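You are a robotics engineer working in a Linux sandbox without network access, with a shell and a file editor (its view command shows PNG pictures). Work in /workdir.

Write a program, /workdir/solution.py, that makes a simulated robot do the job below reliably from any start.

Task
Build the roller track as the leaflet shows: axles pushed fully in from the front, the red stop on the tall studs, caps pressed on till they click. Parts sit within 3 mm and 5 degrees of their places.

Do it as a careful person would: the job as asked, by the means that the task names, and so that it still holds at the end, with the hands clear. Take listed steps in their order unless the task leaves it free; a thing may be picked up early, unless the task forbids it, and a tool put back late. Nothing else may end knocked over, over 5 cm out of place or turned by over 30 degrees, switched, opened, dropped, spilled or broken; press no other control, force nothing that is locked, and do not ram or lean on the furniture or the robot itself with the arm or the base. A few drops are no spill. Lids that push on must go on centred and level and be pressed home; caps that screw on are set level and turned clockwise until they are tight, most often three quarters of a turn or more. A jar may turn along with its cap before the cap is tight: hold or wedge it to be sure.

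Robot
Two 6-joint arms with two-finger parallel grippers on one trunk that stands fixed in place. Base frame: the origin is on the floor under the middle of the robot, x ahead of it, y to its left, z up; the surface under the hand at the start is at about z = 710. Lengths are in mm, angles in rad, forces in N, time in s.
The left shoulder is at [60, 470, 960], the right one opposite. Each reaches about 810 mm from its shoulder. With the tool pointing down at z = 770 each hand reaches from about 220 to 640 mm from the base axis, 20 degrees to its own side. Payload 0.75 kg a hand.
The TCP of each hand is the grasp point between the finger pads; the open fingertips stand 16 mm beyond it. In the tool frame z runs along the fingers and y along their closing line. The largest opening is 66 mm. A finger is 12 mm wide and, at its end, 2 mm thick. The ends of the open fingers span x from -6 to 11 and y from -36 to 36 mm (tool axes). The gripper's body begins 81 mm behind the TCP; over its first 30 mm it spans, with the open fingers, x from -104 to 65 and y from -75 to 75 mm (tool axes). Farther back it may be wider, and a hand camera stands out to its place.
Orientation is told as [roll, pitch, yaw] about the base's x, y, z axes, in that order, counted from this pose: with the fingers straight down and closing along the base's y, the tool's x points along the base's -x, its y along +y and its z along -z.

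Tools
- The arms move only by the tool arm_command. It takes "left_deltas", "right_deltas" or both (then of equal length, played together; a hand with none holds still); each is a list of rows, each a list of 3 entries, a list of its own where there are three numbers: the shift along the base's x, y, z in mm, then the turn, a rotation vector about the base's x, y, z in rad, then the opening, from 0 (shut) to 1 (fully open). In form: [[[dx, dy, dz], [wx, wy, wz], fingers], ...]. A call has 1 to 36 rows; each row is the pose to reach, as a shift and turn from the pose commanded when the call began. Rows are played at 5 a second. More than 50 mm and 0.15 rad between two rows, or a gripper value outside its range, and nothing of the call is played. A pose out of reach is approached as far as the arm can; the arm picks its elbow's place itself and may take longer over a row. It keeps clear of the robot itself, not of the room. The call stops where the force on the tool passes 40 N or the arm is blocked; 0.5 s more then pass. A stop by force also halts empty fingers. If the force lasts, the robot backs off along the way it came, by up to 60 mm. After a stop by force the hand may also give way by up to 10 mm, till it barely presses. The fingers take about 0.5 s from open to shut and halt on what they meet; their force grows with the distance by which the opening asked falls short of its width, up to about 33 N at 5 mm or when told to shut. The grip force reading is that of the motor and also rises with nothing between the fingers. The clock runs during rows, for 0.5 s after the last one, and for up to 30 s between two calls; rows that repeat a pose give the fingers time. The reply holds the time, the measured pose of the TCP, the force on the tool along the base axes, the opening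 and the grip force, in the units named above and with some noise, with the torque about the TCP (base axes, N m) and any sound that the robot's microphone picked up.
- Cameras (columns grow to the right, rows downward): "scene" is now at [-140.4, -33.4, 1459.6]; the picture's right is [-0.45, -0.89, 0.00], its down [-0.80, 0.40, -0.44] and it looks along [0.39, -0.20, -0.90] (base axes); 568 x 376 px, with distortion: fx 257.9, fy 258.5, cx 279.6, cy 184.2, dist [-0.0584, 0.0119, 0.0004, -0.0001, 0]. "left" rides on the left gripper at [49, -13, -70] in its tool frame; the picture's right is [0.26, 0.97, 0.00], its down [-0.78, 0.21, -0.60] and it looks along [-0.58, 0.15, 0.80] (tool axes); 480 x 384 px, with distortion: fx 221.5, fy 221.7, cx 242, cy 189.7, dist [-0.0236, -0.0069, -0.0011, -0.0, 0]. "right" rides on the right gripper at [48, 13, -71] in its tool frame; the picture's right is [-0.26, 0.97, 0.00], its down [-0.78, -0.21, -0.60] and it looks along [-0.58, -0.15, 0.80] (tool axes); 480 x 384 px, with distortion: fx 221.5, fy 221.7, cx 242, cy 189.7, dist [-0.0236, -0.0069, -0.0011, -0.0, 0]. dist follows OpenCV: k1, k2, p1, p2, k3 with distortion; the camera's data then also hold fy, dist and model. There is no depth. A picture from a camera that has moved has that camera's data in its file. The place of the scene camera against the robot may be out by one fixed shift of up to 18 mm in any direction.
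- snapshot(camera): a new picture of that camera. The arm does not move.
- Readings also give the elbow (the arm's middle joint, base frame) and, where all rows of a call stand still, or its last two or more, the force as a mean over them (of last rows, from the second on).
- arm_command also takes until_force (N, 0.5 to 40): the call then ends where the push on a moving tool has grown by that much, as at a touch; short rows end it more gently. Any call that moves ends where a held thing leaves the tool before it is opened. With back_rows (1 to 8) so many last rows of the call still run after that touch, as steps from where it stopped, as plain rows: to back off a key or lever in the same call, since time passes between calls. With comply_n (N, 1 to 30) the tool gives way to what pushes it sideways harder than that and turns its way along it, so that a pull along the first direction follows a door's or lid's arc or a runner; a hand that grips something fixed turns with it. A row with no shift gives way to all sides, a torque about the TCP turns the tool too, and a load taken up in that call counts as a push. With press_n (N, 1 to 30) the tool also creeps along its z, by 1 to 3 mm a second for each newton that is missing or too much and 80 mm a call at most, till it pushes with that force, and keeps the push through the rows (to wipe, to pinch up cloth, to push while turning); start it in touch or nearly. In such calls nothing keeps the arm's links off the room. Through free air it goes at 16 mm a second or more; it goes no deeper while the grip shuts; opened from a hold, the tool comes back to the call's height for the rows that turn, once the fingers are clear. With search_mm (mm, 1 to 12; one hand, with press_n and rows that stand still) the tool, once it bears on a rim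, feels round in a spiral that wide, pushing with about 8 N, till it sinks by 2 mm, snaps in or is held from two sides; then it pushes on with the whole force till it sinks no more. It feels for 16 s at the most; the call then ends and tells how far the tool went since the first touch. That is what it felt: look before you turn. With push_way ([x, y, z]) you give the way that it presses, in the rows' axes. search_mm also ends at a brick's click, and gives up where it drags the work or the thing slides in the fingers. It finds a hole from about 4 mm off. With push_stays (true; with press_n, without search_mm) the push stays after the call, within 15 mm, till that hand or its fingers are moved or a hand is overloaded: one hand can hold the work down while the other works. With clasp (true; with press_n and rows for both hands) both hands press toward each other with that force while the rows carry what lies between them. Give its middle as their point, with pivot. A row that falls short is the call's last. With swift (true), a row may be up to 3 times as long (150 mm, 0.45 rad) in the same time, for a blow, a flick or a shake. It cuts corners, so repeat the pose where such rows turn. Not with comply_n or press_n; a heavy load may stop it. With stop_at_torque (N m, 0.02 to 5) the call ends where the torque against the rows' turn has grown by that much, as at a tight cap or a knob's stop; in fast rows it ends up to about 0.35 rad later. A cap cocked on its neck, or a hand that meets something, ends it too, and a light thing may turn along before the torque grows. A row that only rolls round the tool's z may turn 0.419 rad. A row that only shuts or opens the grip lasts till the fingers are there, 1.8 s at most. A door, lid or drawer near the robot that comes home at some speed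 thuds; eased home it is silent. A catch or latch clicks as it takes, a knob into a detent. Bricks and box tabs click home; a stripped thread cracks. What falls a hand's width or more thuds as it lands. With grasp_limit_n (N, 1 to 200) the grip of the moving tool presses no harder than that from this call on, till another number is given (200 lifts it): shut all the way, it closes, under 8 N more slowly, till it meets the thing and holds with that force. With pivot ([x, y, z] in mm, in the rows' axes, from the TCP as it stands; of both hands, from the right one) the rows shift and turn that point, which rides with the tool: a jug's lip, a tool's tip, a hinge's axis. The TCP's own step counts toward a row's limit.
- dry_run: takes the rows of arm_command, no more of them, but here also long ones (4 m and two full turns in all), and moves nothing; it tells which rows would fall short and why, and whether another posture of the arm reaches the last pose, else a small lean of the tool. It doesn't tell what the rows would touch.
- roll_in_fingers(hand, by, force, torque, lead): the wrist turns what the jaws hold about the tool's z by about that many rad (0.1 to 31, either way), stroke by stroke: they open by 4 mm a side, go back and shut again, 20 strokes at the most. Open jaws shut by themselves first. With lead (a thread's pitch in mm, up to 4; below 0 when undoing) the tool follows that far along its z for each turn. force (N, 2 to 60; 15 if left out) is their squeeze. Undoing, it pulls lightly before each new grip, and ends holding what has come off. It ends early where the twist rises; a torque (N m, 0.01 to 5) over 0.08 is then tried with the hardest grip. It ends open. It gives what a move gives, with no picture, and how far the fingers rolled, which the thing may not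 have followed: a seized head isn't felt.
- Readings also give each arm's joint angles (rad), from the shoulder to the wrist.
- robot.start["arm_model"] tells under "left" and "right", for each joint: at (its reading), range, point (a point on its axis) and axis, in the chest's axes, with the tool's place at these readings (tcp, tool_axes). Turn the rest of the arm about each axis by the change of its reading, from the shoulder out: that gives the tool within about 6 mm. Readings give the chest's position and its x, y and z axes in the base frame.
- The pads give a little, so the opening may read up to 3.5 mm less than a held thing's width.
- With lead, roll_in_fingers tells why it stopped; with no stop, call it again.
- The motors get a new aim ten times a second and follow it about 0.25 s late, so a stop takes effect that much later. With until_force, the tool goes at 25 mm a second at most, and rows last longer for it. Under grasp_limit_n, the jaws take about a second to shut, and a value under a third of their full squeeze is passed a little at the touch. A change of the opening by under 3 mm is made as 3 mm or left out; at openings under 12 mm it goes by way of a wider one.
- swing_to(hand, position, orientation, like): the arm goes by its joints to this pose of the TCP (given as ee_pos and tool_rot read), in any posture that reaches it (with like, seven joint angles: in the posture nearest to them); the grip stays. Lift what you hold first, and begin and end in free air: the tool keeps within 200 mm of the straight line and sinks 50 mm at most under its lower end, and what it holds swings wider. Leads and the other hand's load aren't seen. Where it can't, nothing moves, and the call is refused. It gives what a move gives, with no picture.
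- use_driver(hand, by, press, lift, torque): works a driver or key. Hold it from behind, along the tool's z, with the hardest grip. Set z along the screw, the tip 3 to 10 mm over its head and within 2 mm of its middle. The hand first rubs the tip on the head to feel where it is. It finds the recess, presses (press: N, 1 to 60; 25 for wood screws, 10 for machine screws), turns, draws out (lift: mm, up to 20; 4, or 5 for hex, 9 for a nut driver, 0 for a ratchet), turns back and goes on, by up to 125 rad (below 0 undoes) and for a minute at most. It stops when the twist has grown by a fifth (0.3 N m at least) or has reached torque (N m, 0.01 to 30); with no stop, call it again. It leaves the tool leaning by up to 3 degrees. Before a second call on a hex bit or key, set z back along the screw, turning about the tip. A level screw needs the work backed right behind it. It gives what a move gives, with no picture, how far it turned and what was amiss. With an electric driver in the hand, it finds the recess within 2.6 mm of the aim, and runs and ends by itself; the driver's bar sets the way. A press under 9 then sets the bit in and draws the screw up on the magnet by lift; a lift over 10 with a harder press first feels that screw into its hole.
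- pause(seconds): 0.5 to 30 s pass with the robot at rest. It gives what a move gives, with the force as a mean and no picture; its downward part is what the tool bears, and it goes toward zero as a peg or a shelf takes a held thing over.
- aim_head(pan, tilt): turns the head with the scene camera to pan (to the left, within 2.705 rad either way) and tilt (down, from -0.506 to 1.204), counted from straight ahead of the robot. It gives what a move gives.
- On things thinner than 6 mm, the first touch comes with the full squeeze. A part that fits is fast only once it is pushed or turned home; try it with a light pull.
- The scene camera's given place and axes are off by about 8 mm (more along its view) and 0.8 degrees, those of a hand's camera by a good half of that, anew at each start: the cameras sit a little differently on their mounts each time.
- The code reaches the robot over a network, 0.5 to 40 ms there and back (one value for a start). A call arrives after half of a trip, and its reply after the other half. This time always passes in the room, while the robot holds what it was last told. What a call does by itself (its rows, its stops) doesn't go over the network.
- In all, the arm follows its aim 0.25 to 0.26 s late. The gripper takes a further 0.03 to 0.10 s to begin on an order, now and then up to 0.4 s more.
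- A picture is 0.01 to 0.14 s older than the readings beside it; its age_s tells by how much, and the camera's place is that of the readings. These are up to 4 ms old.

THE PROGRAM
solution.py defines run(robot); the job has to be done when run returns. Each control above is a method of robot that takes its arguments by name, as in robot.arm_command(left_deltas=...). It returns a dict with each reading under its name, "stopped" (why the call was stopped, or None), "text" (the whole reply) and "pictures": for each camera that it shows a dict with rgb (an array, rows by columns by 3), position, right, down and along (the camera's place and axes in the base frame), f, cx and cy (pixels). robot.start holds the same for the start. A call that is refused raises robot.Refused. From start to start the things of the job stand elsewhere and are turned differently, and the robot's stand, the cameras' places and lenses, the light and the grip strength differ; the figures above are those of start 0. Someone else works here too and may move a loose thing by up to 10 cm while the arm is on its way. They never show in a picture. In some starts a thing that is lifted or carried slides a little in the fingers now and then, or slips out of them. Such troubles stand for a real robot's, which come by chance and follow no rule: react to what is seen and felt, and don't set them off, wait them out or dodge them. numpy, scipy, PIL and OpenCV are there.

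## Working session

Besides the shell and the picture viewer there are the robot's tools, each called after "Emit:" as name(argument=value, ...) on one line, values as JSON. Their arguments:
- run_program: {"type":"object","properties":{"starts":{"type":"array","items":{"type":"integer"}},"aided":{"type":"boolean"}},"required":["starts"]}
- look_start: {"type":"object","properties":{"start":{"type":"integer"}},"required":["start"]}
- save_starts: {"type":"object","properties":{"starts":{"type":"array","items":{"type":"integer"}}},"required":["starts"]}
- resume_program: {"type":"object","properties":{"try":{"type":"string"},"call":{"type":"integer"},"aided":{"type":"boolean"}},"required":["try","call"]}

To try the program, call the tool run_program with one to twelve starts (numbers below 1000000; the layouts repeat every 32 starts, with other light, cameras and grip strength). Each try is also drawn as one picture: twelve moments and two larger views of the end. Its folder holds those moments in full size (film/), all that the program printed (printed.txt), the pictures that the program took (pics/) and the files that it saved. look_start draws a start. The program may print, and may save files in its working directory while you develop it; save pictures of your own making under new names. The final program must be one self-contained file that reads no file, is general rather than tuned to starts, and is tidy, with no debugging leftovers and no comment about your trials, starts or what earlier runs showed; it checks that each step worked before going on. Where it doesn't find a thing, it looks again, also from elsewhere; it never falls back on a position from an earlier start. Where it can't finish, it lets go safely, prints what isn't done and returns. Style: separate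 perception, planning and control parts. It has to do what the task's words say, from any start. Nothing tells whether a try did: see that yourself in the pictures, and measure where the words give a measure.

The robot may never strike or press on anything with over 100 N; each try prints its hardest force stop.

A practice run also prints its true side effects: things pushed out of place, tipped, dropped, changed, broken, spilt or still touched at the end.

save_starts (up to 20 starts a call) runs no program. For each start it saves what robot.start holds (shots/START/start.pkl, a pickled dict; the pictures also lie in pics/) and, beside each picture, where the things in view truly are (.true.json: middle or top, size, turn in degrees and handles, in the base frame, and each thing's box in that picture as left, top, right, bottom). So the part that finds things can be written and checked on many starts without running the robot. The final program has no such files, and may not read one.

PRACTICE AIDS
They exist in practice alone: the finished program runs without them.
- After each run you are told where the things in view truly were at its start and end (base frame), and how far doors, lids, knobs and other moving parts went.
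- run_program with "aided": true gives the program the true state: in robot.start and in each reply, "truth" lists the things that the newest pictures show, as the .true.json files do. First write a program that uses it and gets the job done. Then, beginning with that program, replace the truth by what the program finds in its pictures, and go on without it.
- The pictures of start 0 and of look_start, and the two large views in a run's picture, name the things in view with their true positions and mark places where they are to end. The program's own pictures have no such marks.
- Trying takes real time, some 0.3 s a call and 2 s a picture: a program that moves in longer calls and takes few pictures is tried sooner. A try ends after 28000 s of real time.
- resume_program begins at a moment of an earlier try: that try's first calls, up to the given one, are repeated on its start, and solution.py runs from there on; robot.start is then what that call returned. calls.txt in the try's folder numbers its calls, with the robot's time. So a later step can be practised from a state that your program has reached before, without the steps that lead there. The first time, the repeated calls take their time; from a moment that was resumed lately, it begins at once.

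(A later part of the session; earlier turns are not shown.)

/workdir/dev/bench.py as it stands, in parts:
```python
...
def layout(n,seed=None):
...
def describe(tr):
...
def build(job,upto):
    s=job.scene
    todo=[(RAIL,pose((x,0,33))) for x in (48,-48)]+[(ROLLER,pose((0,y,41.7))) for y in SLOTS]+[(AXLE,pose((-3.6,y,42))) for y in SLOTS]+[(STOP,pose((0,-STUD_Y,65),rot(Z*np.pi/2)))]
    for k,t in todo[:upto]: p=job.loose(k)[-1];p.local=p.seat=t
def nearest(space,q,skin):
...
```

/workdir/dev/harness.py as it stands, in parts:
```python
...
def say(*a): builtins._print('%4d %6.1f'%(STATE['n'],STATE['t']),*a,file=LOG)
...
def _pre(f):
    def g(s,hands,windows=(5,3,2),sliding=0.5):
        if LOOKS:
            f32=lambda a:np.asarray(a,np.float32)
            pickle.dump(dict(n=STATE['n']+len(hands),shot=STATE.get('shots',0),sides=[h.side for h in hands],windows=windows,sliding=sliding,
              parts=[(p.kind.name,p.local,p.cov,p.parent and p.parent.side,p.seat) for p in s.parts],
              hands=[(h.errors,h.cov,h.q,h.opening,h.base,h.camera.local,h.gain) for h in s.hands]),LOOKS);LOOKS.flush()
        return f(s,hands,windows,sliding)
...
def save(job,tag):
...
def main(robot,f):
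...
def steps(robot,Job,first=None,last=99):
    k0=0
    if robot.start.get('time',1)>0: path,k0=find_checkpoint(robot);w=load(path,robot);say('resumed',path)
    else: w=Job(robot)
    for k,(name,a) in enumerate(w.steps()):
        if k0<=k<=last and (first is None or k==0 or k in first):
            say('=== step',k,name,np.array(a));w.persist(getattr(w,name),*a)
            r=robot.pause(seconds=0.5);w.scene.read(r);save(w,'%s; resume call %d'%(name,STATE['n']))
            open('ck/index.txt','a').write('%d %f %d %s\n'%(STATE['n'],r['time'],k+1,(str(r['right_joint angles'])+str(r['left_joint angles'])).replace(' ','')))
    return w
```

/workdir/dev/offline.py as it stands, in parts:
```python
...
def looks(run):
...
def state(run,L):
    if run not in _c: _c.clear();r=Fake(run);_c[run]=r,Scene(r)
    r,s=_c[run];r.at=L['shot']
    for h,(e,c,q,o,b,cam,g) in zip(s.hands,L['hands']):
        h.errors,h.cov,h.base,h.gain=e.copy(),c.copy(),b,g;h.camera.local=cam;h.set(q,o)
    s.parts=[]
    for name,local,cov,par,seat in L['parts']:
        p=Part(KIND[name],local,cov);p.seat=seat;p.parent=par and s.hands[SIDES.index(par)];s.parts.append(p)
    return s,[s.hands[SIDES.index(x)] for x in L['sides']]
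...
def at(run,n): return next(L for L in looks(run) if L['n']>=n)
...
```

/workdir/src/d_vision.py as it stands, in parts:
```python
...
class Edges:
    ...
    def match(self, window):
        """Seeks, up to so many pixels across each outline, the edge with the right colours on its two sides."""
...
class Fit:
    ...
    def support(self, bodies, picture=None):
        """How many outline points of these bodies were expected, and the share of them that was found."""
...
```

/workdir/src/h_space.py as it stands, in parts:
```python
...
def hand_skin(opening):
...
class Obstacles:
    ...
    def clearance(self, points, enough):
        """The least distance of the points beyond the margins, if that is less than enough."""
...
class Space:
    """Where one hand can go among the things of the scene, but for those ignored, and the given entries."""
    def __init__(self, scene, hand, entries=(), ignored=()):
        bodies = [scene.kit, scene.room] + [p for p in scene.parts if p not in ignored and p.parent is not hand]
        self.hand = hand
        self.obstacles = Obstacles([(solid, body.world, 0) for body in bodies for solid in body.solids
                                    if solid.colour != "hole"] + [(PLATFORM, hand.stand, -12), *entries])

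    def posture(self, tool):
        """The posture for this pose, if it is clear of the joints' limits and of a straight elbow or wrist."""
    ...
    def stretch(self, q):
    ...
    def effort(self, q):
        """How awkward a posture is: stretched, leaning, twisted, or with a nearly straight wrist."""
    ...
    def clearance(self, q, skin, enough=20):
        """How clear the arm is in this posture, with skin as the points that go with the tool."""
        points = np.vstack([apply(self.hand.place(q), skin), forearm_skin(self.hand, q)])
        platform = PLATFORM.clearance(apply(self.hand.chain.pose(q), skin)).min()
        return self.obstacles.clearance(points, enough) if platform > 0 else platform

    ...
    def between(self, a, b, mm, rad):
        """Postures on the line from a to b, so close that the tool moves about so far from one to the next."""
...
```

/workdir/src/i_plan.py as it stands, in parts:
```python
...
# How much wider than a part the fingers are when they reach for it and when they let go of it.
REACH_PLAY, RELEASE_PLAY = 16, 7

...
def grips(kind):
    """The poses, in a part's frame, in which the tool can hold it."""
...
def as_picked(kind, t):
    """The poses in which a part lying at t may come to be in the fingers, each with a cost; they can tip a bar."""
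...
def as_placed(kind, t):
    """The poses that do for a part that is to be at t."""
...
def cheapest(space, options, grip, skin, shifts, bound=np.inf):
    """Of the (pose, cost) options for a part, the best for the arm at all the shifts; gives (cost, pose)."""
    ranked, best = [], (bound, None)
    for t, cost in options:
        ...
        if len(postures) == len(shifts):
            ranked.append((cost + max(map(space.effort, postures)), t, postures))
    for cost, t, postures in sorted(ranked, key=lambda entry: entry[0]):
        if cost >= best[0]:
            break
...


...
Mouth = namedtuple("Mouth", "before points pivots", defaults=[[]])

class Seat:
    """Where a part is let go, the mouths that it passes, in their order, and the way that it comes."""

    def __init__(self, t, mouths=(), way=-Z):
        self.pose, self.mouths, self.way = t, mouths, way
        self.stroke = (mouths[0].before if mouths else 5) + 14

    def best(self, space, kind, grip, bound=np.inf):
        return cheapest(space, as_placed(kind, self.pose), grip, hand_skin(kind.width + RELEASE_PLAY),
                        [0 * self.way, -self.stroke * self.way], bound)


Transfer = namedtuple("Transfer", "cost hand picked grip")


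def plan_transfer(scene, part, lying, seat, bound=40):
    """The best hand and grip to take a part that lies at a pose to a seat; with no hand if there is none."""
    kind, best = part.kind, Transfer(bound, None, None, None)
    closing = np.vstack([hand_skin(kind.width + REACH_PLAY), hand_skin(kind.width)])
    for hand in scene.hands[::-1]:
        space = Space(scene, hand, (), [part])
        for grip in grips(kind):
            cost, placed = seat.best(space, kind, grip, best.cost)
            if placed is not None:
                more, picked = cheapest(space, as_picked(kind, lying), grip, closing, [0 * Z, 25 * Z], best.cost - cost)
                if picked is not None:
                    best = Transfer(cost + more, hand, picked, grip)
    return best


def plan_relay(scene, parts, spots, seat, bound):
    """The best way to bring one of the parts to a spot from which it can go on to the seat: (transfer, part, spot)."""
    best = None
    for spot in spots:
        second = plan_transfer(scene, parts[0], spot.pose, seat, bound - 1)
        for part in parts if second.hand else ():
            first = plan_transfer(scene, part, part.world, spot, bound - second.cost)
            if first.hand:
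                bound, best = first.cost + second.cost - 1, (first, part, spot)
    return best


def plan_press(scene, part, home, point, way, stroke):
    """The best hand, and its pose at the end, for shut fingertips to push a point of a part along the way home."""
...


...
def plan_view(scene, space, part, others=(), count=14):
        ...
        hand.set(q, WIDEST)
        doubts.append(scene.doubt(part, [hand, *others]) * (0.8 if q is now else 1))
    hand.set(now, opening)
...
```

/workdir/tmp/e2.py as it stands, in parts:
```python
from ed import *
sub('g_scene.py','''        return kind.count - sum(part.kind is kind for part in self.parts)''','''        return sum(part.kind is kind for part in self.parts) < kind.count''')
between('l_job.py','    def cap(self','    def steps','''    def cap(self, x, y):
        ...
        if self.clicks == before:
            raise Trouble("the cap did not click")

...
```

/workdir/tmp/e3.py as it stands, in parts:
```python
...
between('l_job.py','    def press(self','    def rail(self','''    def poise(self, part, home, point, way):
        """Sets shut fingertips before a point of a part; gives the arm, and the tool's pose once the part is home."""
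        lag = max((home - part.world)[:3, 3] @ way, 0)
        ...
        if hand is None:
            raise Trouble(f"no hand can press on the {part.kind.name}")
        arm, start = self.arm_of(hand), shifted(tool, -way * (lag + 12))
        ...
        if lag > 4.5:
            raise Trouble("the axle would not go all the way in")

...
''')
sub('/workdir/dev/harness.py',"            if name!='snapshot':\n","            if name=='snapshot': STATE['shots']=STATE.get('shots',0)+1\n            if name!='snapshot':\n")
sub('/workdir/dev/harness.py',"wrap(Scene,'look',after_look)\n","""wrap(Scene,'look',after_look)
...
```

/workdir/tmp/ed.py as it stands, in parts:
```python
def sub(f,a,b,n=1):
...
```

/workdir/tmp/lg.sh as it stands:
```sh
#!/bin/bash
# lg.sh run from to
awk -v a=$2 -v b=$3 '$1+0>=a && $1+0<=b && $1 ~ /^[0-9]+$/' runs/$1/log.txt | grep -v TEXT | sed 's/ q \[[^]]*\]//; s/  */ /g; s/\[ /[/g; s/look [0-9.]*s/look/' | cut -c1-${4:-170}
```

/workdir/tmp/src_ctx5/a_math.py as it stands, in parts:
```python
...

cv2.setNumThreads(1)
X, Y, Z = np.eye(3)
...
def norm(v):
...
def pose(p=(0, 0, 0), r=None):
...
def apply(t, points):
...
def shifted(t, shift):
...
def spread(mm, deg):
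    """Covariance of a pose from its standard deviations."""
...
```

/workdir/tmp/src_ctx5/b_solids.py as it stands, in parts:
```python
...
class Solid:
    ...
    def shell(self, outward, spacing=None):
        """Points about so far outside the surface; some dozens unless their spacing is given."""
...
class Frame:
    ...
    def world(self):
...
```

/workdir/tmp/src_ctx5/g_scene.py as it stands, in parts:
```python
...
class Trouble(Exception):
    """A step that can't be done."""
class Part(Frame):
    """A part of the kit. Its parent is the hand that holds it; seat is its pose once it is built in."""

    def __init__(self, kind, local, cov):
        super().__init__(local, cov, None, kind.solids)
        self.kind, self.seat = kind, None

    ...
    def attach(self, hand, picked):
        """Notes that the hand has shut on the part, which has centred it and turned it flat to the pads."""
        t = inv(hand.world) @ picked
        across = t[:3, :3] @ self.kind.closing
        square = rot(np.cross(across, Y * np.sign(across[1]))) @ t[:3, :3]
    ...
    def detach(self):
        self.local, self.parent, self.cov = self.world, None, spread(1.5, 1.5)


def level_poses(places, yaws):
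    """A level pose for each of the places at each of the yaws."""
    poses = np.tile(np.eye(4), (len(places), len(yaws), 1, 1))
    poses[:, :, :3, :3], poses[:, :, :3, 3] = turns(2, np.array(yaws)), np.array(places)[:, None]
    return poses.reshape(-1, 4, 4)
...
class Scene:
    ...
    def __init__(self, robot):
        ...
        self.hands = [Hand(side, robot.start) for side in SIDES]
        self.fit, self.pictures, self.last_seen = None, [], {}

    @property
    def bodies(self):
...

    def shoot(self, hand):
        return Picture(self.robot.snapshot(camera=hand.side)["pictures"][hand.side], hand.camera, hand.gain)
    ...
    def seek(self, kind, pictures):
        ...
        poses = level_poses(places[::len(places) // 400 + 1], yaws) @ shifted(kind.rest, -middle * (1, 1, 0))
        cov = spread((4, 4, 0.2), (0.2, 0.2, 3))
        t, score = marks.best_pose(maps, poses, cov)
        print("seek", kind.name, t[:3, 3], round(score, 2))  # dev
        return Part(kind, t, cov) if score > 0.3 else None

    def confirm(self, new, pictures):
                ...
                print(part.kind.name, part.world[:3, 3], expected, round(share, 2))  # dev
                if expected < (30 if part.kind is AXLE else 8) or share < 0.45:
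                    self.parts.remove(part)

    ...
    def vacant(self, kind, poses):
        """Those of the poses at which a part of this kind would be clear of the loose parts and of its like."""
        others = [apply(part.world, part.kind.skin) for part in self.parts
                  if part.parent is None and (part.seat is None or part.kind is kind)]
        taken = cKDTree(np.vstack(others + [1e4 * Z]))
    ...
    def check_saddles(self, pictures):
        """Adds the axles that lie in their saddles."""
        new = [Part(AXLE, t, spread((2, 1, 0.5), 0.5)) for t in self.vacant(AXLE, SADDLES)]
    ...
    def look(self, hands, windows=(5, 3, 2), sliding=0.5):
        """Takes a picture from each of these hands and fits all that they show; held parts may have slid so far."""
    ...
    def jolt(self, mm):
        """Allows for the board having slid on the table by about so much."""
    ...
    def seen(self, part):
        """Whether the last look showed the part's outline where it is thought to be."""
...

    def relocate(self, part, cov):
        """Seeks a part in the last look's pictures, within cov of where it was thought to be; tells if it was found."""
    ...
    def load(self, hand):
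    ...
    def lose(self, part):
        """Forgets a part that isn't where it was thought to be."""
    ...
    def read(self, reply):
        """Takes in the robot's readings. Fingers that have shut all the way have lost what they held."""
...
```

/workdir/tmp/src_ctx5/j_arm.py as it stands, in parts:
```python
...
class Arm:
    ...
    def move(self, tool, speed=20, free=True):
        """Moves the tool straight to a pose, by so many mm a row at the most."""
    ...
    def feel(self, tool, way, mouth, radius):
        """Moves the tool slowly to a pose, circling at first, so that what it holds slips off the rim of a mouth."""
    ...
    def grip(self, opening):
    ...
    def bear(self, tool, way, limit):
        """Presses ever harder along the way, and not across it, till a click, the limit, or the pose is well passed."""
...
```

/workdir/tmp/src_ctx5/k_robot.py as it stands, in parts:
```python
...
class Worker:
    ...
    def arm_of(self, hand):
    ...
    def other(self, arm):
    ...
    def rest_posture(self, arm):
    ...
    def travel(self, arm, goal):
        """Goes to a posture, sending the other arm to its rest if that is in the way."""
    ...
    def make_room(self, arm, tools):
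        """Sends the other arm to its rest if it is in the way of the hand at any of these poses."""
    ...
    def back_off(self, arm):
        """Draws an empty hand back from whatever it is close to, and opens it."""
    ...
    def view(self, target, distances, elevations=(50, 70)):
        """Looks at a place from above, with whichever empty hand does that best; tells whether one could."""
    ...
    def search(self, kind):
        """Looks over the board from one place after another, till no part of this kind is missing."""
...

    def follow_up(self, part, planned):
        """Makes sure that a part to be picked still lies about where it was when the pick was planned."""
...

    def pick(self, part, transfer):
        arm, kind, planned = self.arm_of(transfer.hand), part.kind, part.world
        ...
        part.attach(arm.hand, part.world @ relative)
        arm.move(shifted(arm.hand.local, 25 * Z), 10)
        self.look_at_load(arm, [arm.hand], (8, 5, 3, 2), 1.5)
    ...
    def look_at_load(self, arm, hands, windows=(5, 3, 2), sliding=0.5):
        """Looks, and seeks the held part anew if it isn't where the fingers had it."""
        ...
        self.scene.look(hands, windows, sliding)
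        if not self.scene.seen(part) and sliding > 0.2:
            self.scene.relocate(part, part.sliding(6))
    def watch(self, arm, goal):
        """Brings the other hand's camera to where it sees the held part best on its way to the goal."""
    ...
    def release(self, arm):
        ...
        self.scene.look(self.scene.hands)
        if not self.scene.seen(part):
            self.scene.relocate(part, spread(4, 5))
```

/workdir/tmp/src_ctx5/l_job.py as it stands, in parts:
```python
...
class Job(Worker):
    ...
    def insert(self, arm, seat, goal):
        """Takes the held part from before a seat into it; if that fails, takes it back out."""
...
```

```bash
cd /workdir; awk '$1<=722' runs/020_start10/log.txt | grep -n "direct\|=== step" | tail -2; tmp/lg.sh 020_start10 690 712 180 | grep -v "keys" | head -22; python3 - <<'E'
import sys;sys.path.insert(0,'/workdir/dev')
from bench import *
for run,n in (('020_start10',706),('020_start1',640)):
  for L in looks(run):
    if n-14<L['n']<n+3:
        for name,local,cov,par,seat in L['parts']:
            if par: print(run,L['n'],local[:3,3],local[:3,0].round(2).tolist())
E
```

```text
803: 690  722.9 direct 3.0503039024889524 right
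836: 722  749.1 direct 1.9137918005486485 right
 690 722.9 == checkpoint axle; resume call 690 cpu 120
 690 722.9 === step 13 axle [63.]
 690 722.9 direct 3.0503039024889524 right
 691 726.6 move r 13 miss [-0.8 -0.8 0.3 -0.1 0.1 -0. ] F [3.7, 3.5, -4.1] w 65.9
 692 726.6 look kit 490/0.88 r [0. -0.5 0.4 -0.1 -0. 0. ]
 692 726.6 target axle 123/0.80 [0.5 0.3 -0.1]
 693 727.7 move r 2 miss [-1.2 -1.8 0.8 -0.1 0. -0.3] F [0.9, 0.4, 3.0] w 65.9
 694 727.7 look kit 492/0.82 r [-0.4 -0.1 0.1 0. 0.1 -0. ]
 694 727.7 target axle 137/0.70 [0.4 0.4 -0.1]
 695 728.9 move r 3 miss [-0.3 0.4 0.3 0. -0.1 0.2] F [-2.6, -3.3, 2.6] w 31.9
 696 728.9 look kit 374/0.74 r [-0.3 -0.3 0. 0.1 0. 0.1]
 696 728.9 close 138/0.62 [-0.6 0.1 0.3]
 697 730.0 move r 2 miss [-0.6 0.6 -0.4 -0.1 -0. 0.7] F [-3.6, -1.1, 3.4] w 31.9
 698 730.0 look kit 380/0.67 r [0.5 0.1 -0. 0. -0. -0.1]
 698 730.0 close 146/0.53 [-0.1 0.8 -0.5]
 700 732.2 move r 3 miss [-0.4 -0.1 -1.5 -0.1 0.2 0.2] F [2.2, 1.3, -5.5] w 14.4
 701 732.2 look kit 393/0.85 r [-0.5 0.1 -0. -0. -0. 0.1] axle [0.7 0.1 -7.5 0. -5. 0.1] 152/0.74
 702 734.9 move r 9 miss [-4.1 -2. -2.2 -0.2 0.9 0.1] F [-4.0, -0.2, 1.1] w 14.4
 703 738.8 move l 14 miss [-1.7 -1.2 -1.4 0.2 0.3 -0.4] F [-1.0, 1.9, 1.2] w 65.7
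 705 738.8 look kit 738/0.71 l [-0.4 0.3 -0.8 -0.1 0.2 -0. ] r [1.5 -0.4 -0.8 -0.1 0.3 0. ] axle [-0.7 -0.3 2.9 -0.1 1.9 0.2] 193/0.60
 706 740.0 move r 1 miss [2.2 -0.2 1.5 0.2 -0. -0.2] F [5.7, 1.8, -3.7] w 14.4
 708 740.0 look kit 730/0.73 l [0.2 -0.1 0.3 -0.1 0. -0. ] r [0.9 0.3 0.2 0. -0. -0. ] axle [-0.9 -0.2 3.9 -0. 2.5 0.2] 189/0.65
020_start10 701 [-54.1  -0.    9.1] [-1.0, -0.0, -0.0]
020_start10 705 [-53.4   0.1   1.6] [-1.0, -0.0, -0.09]
020_start10 708 [-54.1  -0.2   4.5] [-1.0, -0.01, -0.06]
020_start1 642 [-53.3   0.   -5.8] [-0.97, 0.0, -0.26]
```

```bash
cd /workdir; cat > tmp/t12.py <<'E'
import sys;sys.path.insert(0,'/workdir/dev')
from bench import *
for run,n,y in (('020_start10',705,63),('020_start1',642,None)):
    s,_=state(run,at(run,n));p=[p for p in s.parts if p.parent][0];h=p.parent
    y=y or SLOTS[sum(q.kind is AXLE and q.seat is not None for q in s.parts)]
    sp=Space(s,h);skin=hand_skin(23);grip=inv(p.local);print(run,y,grip[:3,3])
    for t,c in as_placed(AXLE,pose((-13.6,y,41.8)))[:3]:
        for sh in (0,-119):
            q=h.posture(shifted(t@grip,sh*X));print(sp.posture(shifted(t@grip,sh*X)) is not None,q.round(2).tolist(),round(sp.stretch(q)),round(sp.clearance(q,skin,4),1),*nearest(sp,q,skin))
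E
python3 tmp/t12.py
```

```text
020_start10 63 [-53.   -0.2   6.3]
False [0.92, 1.22, 0.49, 0.06, 1.5, 0.89] 599 1.9 1.9 blue [-10. -22.  -8.] [-56.  41.  55.]
True [1.1, 0.88, 1.17, 0.08, 1.15, 1.04] 535 4 32.1 board [ -1. -12.  16.] [-186.   51.   32.]
True [0.86, 0.98, 1.0, 0.27, 1.05, 0.7] 558 -0.1 -0.1 blue [-12. -23. -14.] [-54.  35.  54.]
True [1.05, 0.75, 1.46, 0.29, 0.78, 0.82] 489 4 29.4 board [ -1. -12.  16.] [-186.   54.   29.]Traceback (most recent call last):
  File "/workdir/tmp/t12.py", line 9, in <module>
    q=h.posture(shifted(t@grip,sh*X));print(sp.posture(shifted(t@grip,sh*X)) is not None,q.round(2).tolist(),round(sp.stretch(q)),round(sp.clearance(q,skin,4),1),*nearest(sp,q,skin))
                                                                                         ^^^^^^^
AttributeError: 'NoneType' object has no attribute 'round'
```

```bash
cd /workdir; cat > tmp/e1.py <<'E'
from ed import *
# scene
sub('g_scene.py','''Its parent is the hand that holds it; seat is its pose once it is built in."""''','''Its parent is the hand that holds it."""''')
sub('g_scene.py','self.kind, self.seat = kind, None','self.kind, self.built, self.origin = kind, False, local')
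sub('g_scene.py','''        t = inv(hand.world) @ picked
''','''        t, self.origin = inv(hand.world) @ picked, self.world
''')
sub('g_scene.py','''        self.local, self.parent, self.cov = self.world, None, spread(1.5, 1.5)
''','''        self.local, self.parent, self.cov = self.world, None, spread(1.5, 1.5)

    def overlaps(self, other):
        """Whether so much of this part would be inside the other that they can't both be there."""
        core = apply(inv(other.world) @ self.world, np.vstack([solid.shell(-3) for solid in self.kind.filled]))
        return np.mean(np.min([solid.clearance(core) for solid in other.kind.filled], axis=0) < 0) > 0.1
''')
sub('g_scene.py','''        self.fit, self.pictures, self.last_seen = None, [], {}
''','''        self.fit, self.pictures, self.last_seen = None, [], {}
        self.random, self.setbacks = np.random.default_rng(0), 0
''')
sub('g_scene.py','''    def shoot(self, hand):''','''    def whim(self):
        """A cost drawn by chance, so that a step that has failed is planned differently."""
        return self.random.uniform(0, 3 * min(self.setbacks, 3))

    def loose(self, kind):
        return [part for part in self.parts if part.kind is kind and not part.built]

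    def built(self, kind):
        return [part for part in self.parts if part.kind is kind and part.built]

    def shoot(self, hand):''')
sub('g_scene.py','''                if expected < (30 if part.kind is AXLE else 8) or share < 0.45:
''','''                twin = any(part.overlaps(other) for other in self.parts[:self.parts.index(part)] if other.kind is part.kind)
                if twin or expected < (30 if part.kind is AXLE else 8) or share < 0.45:
''')
sub('g_scene.py','(part.seat is None or part.kind is kind)','(not part.built or part.kind is kind)')
sub('g_scene.py','''    def relocate(self, part, cov):''','''    def missed(self, part):
        """Whether the last look should have shown the part's outline, and didn't."""
        return self.fit.support([part])[0] >= 8 and not self.seen(part)

    def relocate(self, part, cov):''')
sub('g_scene.py','''        cov = spread((4, 4, 0.2), (0.2, 0.2, 3))
''','''        cov = spread((4, 4, 0.2), (0.2, 0.2, 3))
        if (last := self.last_seen.get(kind.name)) is not None:
            poses = np.vstack([poses, [shifted(last, -drop * Z) for drop in range(0, int(max(last[2, 3], 1)), 3)]])
            cov = spread(3, 3)
''')
# space
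sub('h_space.py','''        self.hand = hand
        self.obstacles''','''        self.hand, self.whim = hand, scene.whim
        self.obstacles''')
sub('h_space.py','''        return self.obstacles.clearance(points, enough) if platform > 0 else platform''','''        return self.obstacles.clearance(points, enough if platform > 12 else min(enough, 1 + platform / 4))''')
# plan
sub('i_plan.py','REACH_PLAY, RELEASE_PLAY = 16, 7','REACH_PLAY, RELEASE_PLAY = 12, 7')
sub('i_plan.py','ranked.append((cost + max(map(space.effort, postures)), t, postures))','ranked.append((cost + space.whim() + max(map(space.effort, postures)), t, postures))')
between('i_plan.py','class Seat:','Transfer = namedtuple','''class Seat:
    """Where a part belongs, the mouths that it passes, in their order, and the way that it comes.

    It is let go so far short of its home, and counts as set once it is within the slack of that.
    """

    def __init__(self, home, mouths=(), way=-Z, short=0, slack=4):
        self.home, self.mouths, self.way, self.short, self.slack = home, mouths, way, short, slack
        self.pose = shifted(home, -short * way)
        self.stroke = (mouths[0].before if mouths else 5) + 14

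    def best(self, space, kind, grip, bound=np.inf):
        return cheapest(space, as_placed(kind, self.pose), grip, hand_skin(kind.width + RELEASE_PLAY),
                        [0 * self.way, -self.stroke * self.way], bound)

    def lag(self, part):
        """How far a part on its way into the seat is from where it is let go; infinite if it is elsewhere."""
        offsets = min((part.keys - apply(t, part.kind.keys) for t, _ in as_placed(part.kind, self.pose)), key=norm)
        lag, aside = lag_and_aside(offsets, self.way)
        return lag if aside < 6 and -self.short - 6 < lag < self.stroke else np.inf


def lag_and_aside(offsets, way):
    """How far the offsets go against the way, and how far across it, at the most."""
    return (offsets @ -way).max(), np.linalg.norm(np.cross(offsets, way), axis=1).max()


def rail_seat(x):
    tall, short = (x, -STUD_Y, 80), (x, STUD_Y, 60)
    return Seat(pose((x, 0, 33)), [Mouth(74.2, [tall, short]), Mouth(52.2, [short], [tall])])


def roller_seat(scene, y):
    x = np.mean([rail.world[0, 3] for rail in scene.built(RAIL)])
    return Seat(pose((x, y, 40.7)), [Mouth(28.3, [(-40, y, RAIL_TOP), (40, y, RAIL_TOP)])])


def axle_seat(scene, y):
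    front = min(scene.built(RAIL), key=lambda rail: rail.world[0, 3]).world[:3, 3]
    near, far = (-STUD_X, y, AXLE_HEIGHT), (41, y, AXLE_HEIGHT)
    return Seat(pose((front[0] - 7 + 51.4, y + front[1], AXLE_HEIGHT - 0.4)),
                [Mouth(104, [near]), Mouth(89, [near]), Mouth(8, [far], [near])], X, short=11, slack=25)


def stop_seat():
    studs = [(x, -STUD_Y, 80) for x in (-STUD_X, STUD_X)]
    return Seat(pose((0, -STUD_Y, 65), rot(Z * np.pi / 2)), [Mouth(32.2, studs)])


def cap_seat(x, y):
    home = pose((x, y, (STOP_TOP if y < 0 else RAIL_TOP) + 8.5))
    return Seat(home, [Mouth(6.2, [home[:3, 3]])], short=4)


def spots(scene, kind):
    """The places where a part can be put down for a while."""
    if kind is ROLLER:
        seats = [Seat(t) for t in RUNNERS] + [roller_seat(scene, y) for y in SLOTS[3:]]
        return [seat for seat in seats if scene.vacant(kind, [seat.pose])]
    if kind is RAIL:
        poses = level_poses(list(product((-112, -160), (0, -45, 45), (0,))), [0])
    else:
        yaws = {STOP: (0, np.pi / 2), AXLE: (0, np.pi / 2, -np.pi / 2)}.get(kind, (0,))
        poses = level_poses(list(product((-135,), (0, 60, -60, 120, -120), (0,))), yaws)
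    return [Seat(t) for t in scene.vacant(kind, poses @ kind.rest)]


''')
between('i_plan.py','def plan_relay(','def plan_press(','''def plan_fetch(scene, parts, seat):
    """The best way to bring one of the parts toward a seat: (part, transfer, the spot where it stops over or None)."""
    best, bound = (None, None, None), 45
    for part in parts:
        if (direct := plan_transfer(scene, part, part.world, seat, bound)).hand:
            best, bound = (part, direct, None), direct.cost
    for spot in spots(scene, parts[0].kind) if bound > 16 else ():
        if norm((spot.pose - seat.pose)[:3, 3]) > 20:
            second = plan_transfer(scene, parts[0], spot.pose, seat, bound - 3)
            for part in parts if second.hand else ():
                if (first := plan_transfer(scene, part, part.world, spot, bound - 2 - second.cost)).hand:
                    best, bound = (part, first, spot), first.cost + second.cost + 1
    return best


''')
sub('i_plan.py','def plan_transfer(scene, part, lying, seat, bound=40):','def plan_transfer(scene, part, lying, seat, bound):')
sub('i_plan.py','* (0.8 if q is now else 1))','* (0.8 if q is now else 1) * (1 + scene.whim() / 10))')
# worker
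sub('k_robot.py','''    def follow_up(self''','''    def verify(self, part):
        """Takes a close look at a part, and forgets it if it isn't to be found there."""
        part.cov, part.built = part.cov + spread(2, 2), False
        if self.view(part.world[:3, 3], (170, 210, 260, 320)) and self.scene.missed(part):
            if not self.scene.relocate(part, spread(6, 8)):
                self.scene.lose(part)

    def follow_up(self''')
sub('k_robot.py','def pick(self, part, transfer):','def pick(self, part, transfer, way_out):')
sub('k_robot.py','arm.move(shifted(arm.hand.local, 25 * Z), 10)','arm.move(shifted(arm.hand.local, way_out), 10, False)')
sub('k_robot.py','if not self.scene.seen(part) and sliding > 0.2:','if self.scene.missed(part) and sliding > 0.2:')
sub('k_robot.py','''        if not self.scene.seen(part):
            self.scene.relocate(part, spread(4, 5))''','''        if self.scene.missed(part):
            self.scene.relocate(part, spread(4, 5))''')
E
PYTHONPATH=$PYTHONPATH:tmp python3 tmp/e1.py; cat > src/l_job.py <<'E'
from k_robot import *

ATTEMPTS = 8


class Job(Worker):
    """Builds the track in the leaflet's order."""

    def __init__(self, robot):
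        super().__init__(robot)
        self.clicks_before = {}

    @property
    def clicks(self):
        return sum(arm.clicks for arm in self.arms)

    @property
    def carrier(self):
        return next((arm for arm in self.arms if self.scene.load(arm.hand)), None)

    def misfit(self, part, goal, way):
        offsets = part.keys - apply(goal, part.kind.keys)
        print("keys", offsets.ravel())  # dev
        return lag_and_aside(offsets, way)

    def approach(self, arm, seat):
        """Brings the held part before a seat, under the other hand's eye; gives the pose that it is to end in."""
        part = self.scene.load(arm.hand)
        for _ in range(4):
            grip, (cost, goal) = inv(part.local), seat.best(Space(self.scene, arm.hand), part.kind, inv(part.local))
            print("approach", round(cost, 1))  # dev
            if goal is None:
                return None
            before = shifted(goal, -seat.stroke * seat.way)
            self.make_room(arm, [goal @ grip, before @ grip])
            self.travel(arm, arm.hand.posture(before @ grip))
            self.watch(arm, goal)
            self.look_at_load(arm, self.scene.hands, (8, 5, 3, 2), 1.5)
            if np.abs(apply(grip @ part.local, part.kind.keys) - part.kind.keys).max() < 5:
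                break
        return goal

    def enter(self, arm, seat, goal, mouth):
        """Lines the held part up with a mouth and feels it in."""
        part, way, first = self.scene.load(arm.hand), seat.way, mouth is seat.mouths[0]
        sliding = 0.1 if part.kind is AXLE and not first else 0.5
        for attempt in range(5):
            for before in (7, 3, 3, 3, 3) if first else (3,):
                target = shifted(goal, -(mouth.before + before) * way)
                arm.move(target @ inv(part.local), 6 if first else 10, first)
                self.look_at_load(arm, self.scene.hands, sliding=sliding)
                lag, aside = self.misfit(part, target, way)
                if before < 4 and aside < 1.6 and abs(lag) < 2:
                    break
            target = shifted(goal, -(mouth.before - 6.5) * way)
            arm.feel(target @ inv(part.local), way, mouth, 1.5 + 0.5 * min(attempt, 2))
            self.look_at_load(arm, self.scene.hands, sliding=2 * sliding)
            if self.misfit(part, target, way)[0] < 2.8:
                return
            print("BLOCKED", part.kind.name, mouth.before, attempt, arm.force)  # dev
            self.scene.jolt(0.5)
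        raise Trouble(f"the {part.kind.name} would not go in")

    def insert(self, arm, seat, goal):
        """Takes the held part from before a seat into it; if that fails, takes it back out."""
        part, way = self.scene.load(arm.hand), seat.way
        try:
            for mouth in seat.mouths:
                self.enter(arm, seat, goal, mouth)
            for before in (3, 0.5, 0):
                if self.misfit(part, goal, way)[0] > max(before + 1, 2):
                    arm.move(shifted(goal, -before * way) @ inv(part.local), 8, False)
                    self.look_at_load(arm, self.scene.hands, sliding=0.1 if part.kind is AXLE else 0.5)
            if self.misfit(part, goal, way)[0] > 4:
                raise Trouble(f"the {part.kind.name} would not go down")
        except Trouble:
            if self.scene.load(arm.hand):
                arm.move(shifted(arm.hand.local, -way * (seat.stroke - self.misfit(part, goal, way)[0])), 8, False)
            raise

    def put_down(self, arm, wanted=None):
        """Sets the held part down: on the wanted spot, else on the handiest one, else where it came from."""
        part, space = self.scene.load(arm.hand), Space(self.scene, arm.hand)
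        handiest = sorted(spots(self.scene, part.kind), key=lambda spot: spot.best(space, part.kind, inv(part.local))[0])
        for spot in filter(None, [wanted, *handiest, Seat(part.origin)]):
            if (goal := self.approach(arm, spot)) is not None:
                self.insert(arm, spot, goal)
                self.release(arm)
                return
        raise Trouble(f"there is no place to put the {part.kind.name} down")

    def fetch(self, kind, seat):
        """Gets a part into a hand that can take it to the seat; one that is in the seat's way comes first."""
        for _ in range(3):
            parts = self.scene.loose(kind)
            if not parts:
                raise Trouble(f"a {kind.name} can't be found")
            nearest = min(parts, key=lambda part: (seat.lag(part), norm((part.world - seat.pose)[:3, 3])))
            lag = seat.lag(nearest)
            in_the_way = lag < np.inf or norm((nearest.world - seat.pose)[:3, 3]) < 45
            part, transfer, spot = plan_fetch(self.scene, [nearest] if in_the_way else parts, seat)
            if part is None:
                break
            print("fetch", round(transfer.cost, 1), transfer.hand.side, part.world[:3, 3], spot and spot.pose[:3, 3])  # dev
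            arm = self.pick(part, transfer, 25 * Z if lag == np.inf else (lag - seat.stroke) * seat.way)
            if spot is None:
                return arm
            self.put_down(arm, spot)
        raise Trouble(f"no {kind.name} can be brought to its place")

    def seated(self, kind, seat):
        """The part that sits in this seat, if there is one."""
        for part in self.scene.parts:
            if part.kind is kind and part.parent is None and seat.lag(part) < seat.slack:
                part.built = True
                return part
        return None

    def place(self, kind, seat):
        """Puts a part into a seat, unless one is there; gives that part."""
        if self.carrier is None:
            self.search(kind)
            if part := self.seated(kind, seat):
                return part
        arm = self.carrier or self.fetch(kind, seat)
        part, goal = self.scene.load(arm.hand), self.approach(arm, seat)
        if goal is None:
            self.put_down(arm)
            raise Trouble(f"the {kind.name} needs another grip")
        self.insert(arm, seat, goal)
        self.release(arm)
        print("placed", kind.name, "%d/%.2f" % self.scene.fit.support([part]), np.round(self.misfit(part, goal, seat.way), 1))  # dev
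        if self.scene.missed(part) or seat.lag(part) > seat.slack:
            self.verify(part)
        if not self.seated(kind, seat):
            raise Trouble(f"the {kind.name} did not stay in its place")
        return part

    def poise(self, part, seat, point):
        """Sets shut fingertips before a point of a part; gives the arm, and the tool's pose once the part is home."""
        way, lag = seat.way, max(seat.lag(part) + seat.short, 0)
        hand, tool = plan_press(self.scene, part, seat.home, point, way, lag + 14)
        if hand is None:
            raise Trouble(f"no hand can press on the {part.kind.name}")
        arm, start = self.arm_of(hand), shifted(tool, -way * (lag + 14))
        arm.grip(0)
        self.make_room(arm, [tool, start])
        self.travel(arm, hand.posture(start))
        self.scene.look(self.scene.hands, (8, 5, 3, 2))
        for _ in range(3):
            arm.move(shifted(tool, -way * (lag + 5)), 6)
            self.scene.look(self.scene.hands)
            if norm(np.cross((hand.local - tool)[:3, 3], way)) < 2:
                break
        return arm, tool

    def rail(self, x):
        self.place(RAIL, rail_seat(x))

    def roller(self, y):
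        self.place(ROLLER, roller_seat(self.scene, y))

    def axle(self, y):
        seat = axle_seat(self.scene, y)
        part = self.place(AXLE, seat)
        arm, tool = self.poise(part, seat, np.array([-63.5, 0, -5]))
        for beyond in (-1, 1.5):
            arm.move(shifted(tool, beyond * X), 4, False)
            print("pushed", gap(arm.hand.local, tool)[:3], arm.force)  # dev
        if (tool - arm.hand.local)[0, 3] > 4:
            arm.bear(tool, X, 15)
        lag = (tool - arm.hand.local)[0, 3]
        arm.move(shifted(arm.hand.local, -15 * X), 8, False)
        self.back_off(arm)
        part.local, part.cov = shifted(seat.home, -max(lag - 3, 0) * X), spread((2, 0.5, 0.5), 0.3)
        self.scene.look(self.scene.hands)
        print("home", "%d/%.2f" % self.scene.fit.support([part]), gap(part.world, seat.home)[:3])  # dev
        if not self.scene.seen(part) or seat.lag(part) + seat.short > 2:
            self.verify(part)
        if not self.seated(AXLE, seat) or seat.lag(part) + seat.short > 2:
            if seat.lag(part) > 3:
                part.built = False
                self.fetch(AXLE, seat)
            raise Trouble("the axle would not go all the way in")

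    def stop(self):
        self.place(STOP, stop_seat())

    def cap(self, x, y):
        seat, before = cap_seat(x, y), self.clicks_before.setdefault((x, y), self.clicks)
        part = self.place(CAP, seat)
        if self.clicks == before:
            arm, tool = self.poise(part, seat, 8.5 * Z)
            arm.move(shifted(tool, Z), 4, False)
            arm.bear(tool, -Z, 35)
            arm.move(shifted(arm.hand.local, 22 * Z), 8, False)
            part.local, part.cov = seat.home, spread(1, 1)
        if self.clicks == before:
            self.verify(part)
            raise Trouble("the cap did not click")

    def inspect(self):
        """Looks the track over from the front, and pushes home any axle that stands out."""
        for part in self.scene.built(AXLE):
            part.cov = part.cov + spread((1.5, 0.2, 0.2), 0.1)
        for y in SLOTS[1::3]:
            self.view((-55, y, AXLE_HEIGHT), (170, 210, 260))
        for y in SLOTS:
            seat = axle_seat(self.scene, y)
            print("final", np.round(min(seat.lag(part) for part in self.scene.built(AXLE)) + seat.short, 1))  # dev
            if min(seat.lag(part) for part in self.scene.built(AXLE)) + seat.short > 2:
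                self.axle(y)

    def retire(self):
        """Lets go of whatever is held, and takes both arms to their rests."""
        if self.carrier:
            self.put_down(self.carrier)
        for arm in self.arms:
            self.back_off(arm)
        for arm in self.arms:
            self.travel(arm, self.rest_posture(arm))

    def persist(self, step, *arguments):
        """Does a step; after a trouble, gets the hands clear and takes it up again. Gives the last trouble, if it fails."""
        for self.scene.setbacks in range(ATTEMPTS):
            try:
                for arm in self.arms if self.scene.setbacks else ():
                    self.back_off(arm)
                step(*arguments)
                return None
            except (Trouble, self.robot.Refused, np.linalg.LinAlgError) as trouble:
                print("TROUBLE", self.scene.setbacks, trouble)  # dev
                reason = str(trouble)
        return reason

    def stages(self):
        """Each stage as (its name, the kind of part that it adds, its step, the arguments of each of its turns)."""
        return [("finding the parts", None, self.survey, [()]),
                ("the rails", RAIL, self.rail, [(STUD_X,), (-STUD_X,)]),
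                ("the rollers", ROLLER, self.roller, [(y,) for y in SLOTS]),
                ("the axles", AXLE, self.axle, [(y,) for y in SLOTS]),
                ("the stop", STOP, self.stop, [()]),
                ("the caps", CAP, self.cap, [(x, y) for y in (-STUD_Y, STUD_Y) for x in (STUD_X, -STUD_X)]),
                ("the last check", None, self.inspect, [()])]

    def build(self):
        """Goes through the stages for as long as each part gets to its seat; gives what isn't done."""
        undone, stages = [], self.stages()
        for number, (name, kind, step, turns) in enumerate(stages):
            for count, arguments in enumerate(turns):
                if reason := self.persist(step, *arguments):
                    undone.append(f"{name} ({reason})")
                    if kind is None or len(self.scene.built(kind)) <= count:
                        return undone + [stage[0] for stage in stages[number + 1:]]
        return undone


def run(robot):
    job = Job(robot)
    undone = job.build()
    if reason := job.persist(job.retire):
        undone.append(f"clearing the hands ({reason})")
    print("Not done: " + "; ".join(undone) if undone else "The roller track is built.")
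E
cat > build.py <<'E'
"""Joins src/*.py into solution.py."""
import glob,re,sys
HEAD='''"""Builds the roller track: two rails, six rollers, six axles, the stop and four caps.

The hand cameras' pictures are fitted to a model of the kit, which tells where the parts and the hands truly are.
Each part is picked, carried under the eye of the other hand's camera, felt into its seat, and checked.
Lengths are in mm, angles in rad, forces in N.
"""
'''
SECTION={'a':'Geometry','c':'Model of the kit and of the hands','d':'Perception','h':'Planning','j':'Control','l':'The job'}
out=HEAD
for f in sorted(glob.glob('/workdir/src/[a-z]_*.py')):
    lines=[l for l in open(f).read().splitlines() if not l.endswith('# dev') and not re.match(r'from [a-z]_\w+ import \*',l)]
    text='\n'.join(lines).strip('\n');k=f.split('/')[-1][0]
    head='# '+(' '+SECTION[k]+' ').center(116,'=')+'\n\n' if k in SECTION else ''
    if k=='a': i=text.index('cv2.setNumThreads');out+=text[:i]+head+text[i:]+'\n'
    else: out+='\n\n'+head+text+'\n'
open(sys.argv[1] if len(sys.argv)>1 else '/workdir/solution.py','w').write(out)
print(len(out.splitlines()),'lines; long:',[k+1 for k,l in enumerate(out.splitlines()) if len(l)>120])
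E
cat > dev/stub.py <<'E'
import sys;sys.path[:0]=['/workdir/src','/workdir/dev']
from harness import *
from l_job import *
def run(robot): main(robot, lambda r: steps(r, Job))
E
python3 - <<'E'
import sys;sys.path.insert(0,'/workdir/tmp')
from ed import *
H='/workdir/dev/harness.py'
sub(H,'p.parent and p.parent.side,p.seat)','p.parent and p.parent.side,p.built)')
between(H,"    for k,(name,a) in enumerate(w.steps()):",None,'''    todo=[(kind,step,a,c) for _,kind,step,turns in w.stages() for c,a in enumerate(turns)]
    for k,(kind,step,a,c) in enumerate(todo):
        if k0<=k<=last and (first is None or k==0 or k in first):
            say('=== step',k,step.__name__,np.array(a))
            if reason:=w.persist(step,*a):
                say('FAILED',k,reason);builtins._print('FAILED',k,reason[:80])
                if kind is None or len(w.scene.built(kind))<=c: break
            r=robot.pause(seconds=0.5);w.scene.read(r);save(w,'%s; resume call %d'%(step.__name__,STATE['n']))
            open('ck/index.txt','a').write('%d %f %d %s\\n'%(STATE['n'],r['time'],k+1,(str(r['right_joint angles'])+str(r['left_joint angles'])).replace(' ','')))
    say('=== retire',w.persist(w.retire))
    return w
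''')
sub('/workdir/dev/offline.py','p.seat=seat;','p.built=seat is not None and seat is not False;')
sub('/workdir/dev/bench.py','p=job.loose(k)[-1];p.local=p.seat=t','p=s.loose(k)[-1];p.local=t;p.built=True')
E
cat > tmp/b1.py <<'E'
import sys;sys.path.insert(0,'/workdir/dev')
from bench import *
import l_job,i_plan
l_job.print=lambda *a:None
def run(n,seed=None):
    job,c=layout(n,seed);s=job.scene;out=[];t0=time.process_time()
    def pick(part,tr,o):
        out.append(describe(tr));job.cur=part;return None
    def put_down(arm,spot): job.cur.local=spot.pose;out[-1]+='>'
    def place(kind,seat):
        job.fetch(kind,seat);job.cur.local=seat.pose;job.cur.built=True;return job.cur
    def poise(part,seat,point):
        hand,tool=plan_press(s,part,seat.home,point,seat.way,25);out[-1]+='' if hand else '!';part.local=seat.home;raise StopIteration
    job.pick,job.put_down,job.place,job.poise=pick,put_down,place,poise
    for _,kind,step,turns in job.stages()[1:-1]:
      for a in turns:
        try: step(*a)
        except StopIteration: pass
        except Trouble: out.append(kind.name.upper())
    print(n,c[:2].astype(int),' '.join(out).replace('> ','>'),'%.0fs'%(time.process_time()-t0),flush=True)
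for n in map(int,sys.argv[1:]): run(n)
E
(python3 tmp/b1.py  3 9 2 1 > tmp/o1.txt 2>&1 &  python3 tmp/b1.py 19 10 5 7 > tmp/o2.txt 2>&1; wait); cat tmp/o1.txt tmp/o2.txt; python3 build.py tmp/sol.py
```

```text
3 [ 518 -205] r6 r2 r3 r8 l2>r4 l4>r5 l6>r6 l12>r8 r0 r0 r0 r0 r0 r1 r8 l10>r1 l12>r0 CAP CAP 53s
9 [ 518 -155] r8 r3 r7 l1>r8 l1>r9 l2>r10 l3>r12 l15 r1 r0 r0 r0 r1 r2 r13 l6>r1 l8>r1 l15 l20 53s
2 [ 418 -255] r2 r5 r0 r2 r3 r4 r5 r9 r3 r4 r3 r4 r4 r4 r0 r4 r5 r7 l8 19s
1 [ 418 -104] r3 r5 r6 l3>r2 l10 l6 l4 l3 r3 r3 r3 r4 r6 r10 r4 l2>r0 l2>r0 l3 l3 39s
19 [ 518 -104] r11 r4 l5>r6 l5>r9 l5>r10 l6>r13 l11 l10 r1 r0 r0 r1 r3 r5 STOP l5>r1 l7>r1 l9 l8 62s
10 [468 -55] r9 r3 l5>r2 l5>r5 l9 l5 l3 l3 r1 r0 r0 r1 r3 r5 r10 l2>r1 l1>r1 l3 l3 33s
5 [ 468 -105] r6 r2 r9 l3>r4 l3>r5 l11 l6 l7 r1 r0 r0 r0 r1 r3 r9 l1>r1 l4>r1 l6 l5 46s
7 [ 468 -204] r3 r2 r2 r5 r11 r13 l2>r4 l16 r1 r0 r0 r1 r1 r2 r4 l6>r0 l9>r0 l14 l13 35s
1959 lines; long: [263, 873, 874, 939, 1150, 1206, 1372, 1595, 1786, 1921]
```

```bash
cd /workdir; cat > tmp/b3.py <<'E'
import sys;sys.path.insert(0,'/workdir/dev')
from bench import *
def table(job,part,options,skin,n=4,shift=0*Z):
    s=job.scene;rows=[];k=part.kind
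    for h in s.hands:
        sp=Space(s,h,(),[part])
        for g in grips(k):
            for t,c in options:
                t=shifted(t,shift);q=h.posture(t@g)
                if q is not None and sp.stretch(q)<605 and abs(q[5])<3:
                    cl=sp.clearance(q,skin,4)
                    rows.append((c+sp.effort(q)+(4-cl)**2/2,h.side,(t@g)[:3,2].round(2).tolist(),g[:3,3].round(),round(sp.stretch(q)),q[3:].round(2).tolist(),sp,q))
    for r in sorted(rows,key=lambda r:r[0])[:n]: print('%.1f'%r[0],*r[1:6],*nearest(r[6],r[7],skin))
if __name__=='__main__':
    job,c=layout(3);build(job,15);s=job.scene;caps=s.loose(CAP);s.parts.remove(caps[2]);s.parts.remove(caps[3])
    table(job,caps[0],as_placed(CAP,cap_seat(48,STUD_Y).pose),hand_skin(25))
    job,c=layout(19);build(job,14);s=job.scene;p=s.loose(STOP)[0]
    table(job,p,as_picked(STOP,p.world),np.vstack([hand_skin(32),hand_skin(20)]),3)
    table(job,p,as_picked(STOP,p.world),np.vstack([hand_skin(32),hand_skin(20)]),3,25*Z)
    table(job,p,as_placed(STOP,stop_seat().pose),hand_skin(27),3)
    for sp in spots(s,STOP): print(sp.pose[:3,3],describe(plan_transfer(s,p,p.world,sp,99)),describe(plan_transfer(s,p,sp.pose,stop_seat(),99)),end=' | ')
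E
python3 tmp/b3.py
```

```text
3.6 right [0.44, 0.37, -0.82] [-3.  0. 12.] 532 [0.03, 0.46, -0.05] 6.6 blue [  8. -12.  16.] [ 55. 133.  61.]
4.2 right [0.54, 0.2, -0.82] [-3.  0. 12.] 539 [-0.43, 0.57, 0.7] 6.6 blue [ 8. 12. 16.] [ 43. 154.  61.]
4.3 right [0.35, 0.61, -0.71] [-5.  0. 11.] 516 [0.94, 0.41, -1.25] 7.5 blue [ 8. 13. 16.] [ 37. 149.  60.]
4.4 right [0.66, 0.24, -0.71] [-5.  0. 11.] 514 [-0.93, 0.37, 1.2] 6.5 blue [  8. -12.  16.] [ 52. 131.  60.]
12.6 right [0.13, 0.42, -0.9] [  0. -48.  12.] 585 [0.42, 0.98, -1.38] 2.5 board [ 8. 16. 16.] [ 89. -50.   3.]
13.3 right [0.13, 0.42, -0.9] [  0. -55.   9.] 583 [0.43, 0.97, 1.74] 2.0 blue [ 19. -41. -36.] [ 57. -53.  54.]
17.3 right [0.11, 0.57, -0.81] [  0. -50.  12.] 577 [0.67, 0.92, -1.61] 0.6 steel [ 30.  39. -50.] [  60. -104.   41.]
10.8 right [0.06, 0.57, -0.82] [  0. -55.   8.] 585 [0.64, 1.06, 1.62] 5.9 other [-34.  79. -77.] [ 179. -128.   93.]
11.1 right [0.11, 0.57, -0.81] [  0. -55.   8.] 574 [0.67, 0.94, 1.54] 6.5 blue [-20. -40. -36.] [ 61. -93.  56.]
11.1 right [0.06, 0.57, -0.82] [  0. -50.  12.] 586 [0.64, 1.07, -1.5] 7.5 other [ 36. -79. -77.] [ 179. -124.   95.]
0.0 right [0.0, 0.0, -1.0] [  0. -44.  11.] 471 [0.0, 0.96, 0.49] 6.0 blue [-1. 14. 16.] [ -43. -130.   60.]
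0.0 right [0.0, 0.0, -1.0] [ 0. 44. 11.] 471 [0.0, 0.96, 0.49] 6.0 blue [-1. 14. 16.] [ -43. -130.   60.]
0.0 right [0.0, 0.0, -1.0] [  0. -32.  11.] 483 [0.0, 0.99, 0.48] 6.1 blue [ 8. 14. 16.] [ -40. -130.   60.]
[-135.    0.   11.] -- r0 | [-135.    0.   11.] -- r0 | [-135.   60.   11.] -- r0 | [-135.   60.   11.] -- r1 | [-135.  -60.   11.] -- r0 | [-135.  -60.   11.] -- r0 | [-135.  120.   11.] -- r1 | [-135.  120.   11.] -- r3 | [-135. -120.   11.] -- r0 | [-135. -120.   11.] -- r0 | 
```

```bash
cd /workdir; sed -i 's/q\[3:\].round(2).tolist()/q.round(2).tolist()/' tmp/b3.py; python3 - <<'E'
import sys;sys.path[:0]=['/workdir/dev','/workdir/tmp']
from b3 import *
job,c=layout(19);build(job,14);s=job.scene;p=s.loose(STOP)[0];print(s.hands[1].chain.limits.round(2).tolist())
table(job,p,as_picked(STOP,p.world),np.vstack([hand_skin(32),hand_skin(20)]),3)
job,c=layout(3);build(job,15);s=job.scene;caps=s.loose(CAP);s.parts.remove(caps[2]);s.parts.remove(caps[3])
for p in caps[:2]: table(job,p,as_picked(CAP,p.world),hand_skin(30),3)
E
```

```text
[[-3.05, 3.05], [-1.82, 1.22], [0.03, 3.11], [-3.05, 3.05], [-1.83, 2.2], [-3.05, 3.05]]
12.6 right [0.13, 0.42, -0.9] [  0. -48.  12.] 585 [0.41, 1.17, 0.73, 0.42, 0.98, -1.38] 2.5 board [ 8. 16. 16.] [ 89. -50.   3.]
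13.3 right [0.13, 0.42, -0.9] [  0. -55.   9.] 583 [0.4, 1.17, 0.75, 0.43, 0.97, 1.74] 2.0 blue [ 19. -41. -36.] [ 57. -53.  54.]
17.3 right [0.11, 0.57, -0.81] [  0. -50.  12.] 577 [0.36, 1.16, 0.82, 0.67, 0.92, -1.61] 0.6 steel [ 30.  39. -50.] [  60. -104.   41.]
25.0 left [0.66, -0.24, -0.71] [10.  0.  6.] 593 [0.83, 1.31, 0.6, -0.62, 0.59, -2.25] 0.8 yellow [ -4. -25.  -4.] [ 74. 218.  15.]
29.6 left [0.35, -0.61, -0.71] [-5.  0. 11.] 593 [0.66, 1.3, 0.61, 0.54, 0.55, -0.76] -0.9 yellow [16. 18. -9.] [ 85. 219.  15.]
30.5 right [0.54, 0.45, -0.71] [-5.  0. 11.] 564 [0.7, 1.14, 0.95, -0.01, 0.27, 0.01] -6.8 orange [  70.  -15. -102.] [-7. 97. 42.]
9.8 left [0.66, -0.24, -0.71] [-5.  0. 11.] 572 [0.78, 1.18, 0.87, -0.73, 0.47, 0.99] 2.5 board [ 8. 15. 16.] [ 86. 239.   2.]
9.8 left [0.35, -0.61, -0.71] [-5.  0. 11.] 572 [0.61, 1.18, 0.87, 0.73, 0.47, -0.99] 2.5 board [  8. -15.  16.] [ 68. 217.   2.]
9.9 left [0.66, -0.24, -0.71] [10.  0.  6.] 568 [0.79, 1.17, 0.9, -0.77, 0.45, -2.11] 2.5 board [ -1. -15.  16.] [ 86. 239.   2.]
```

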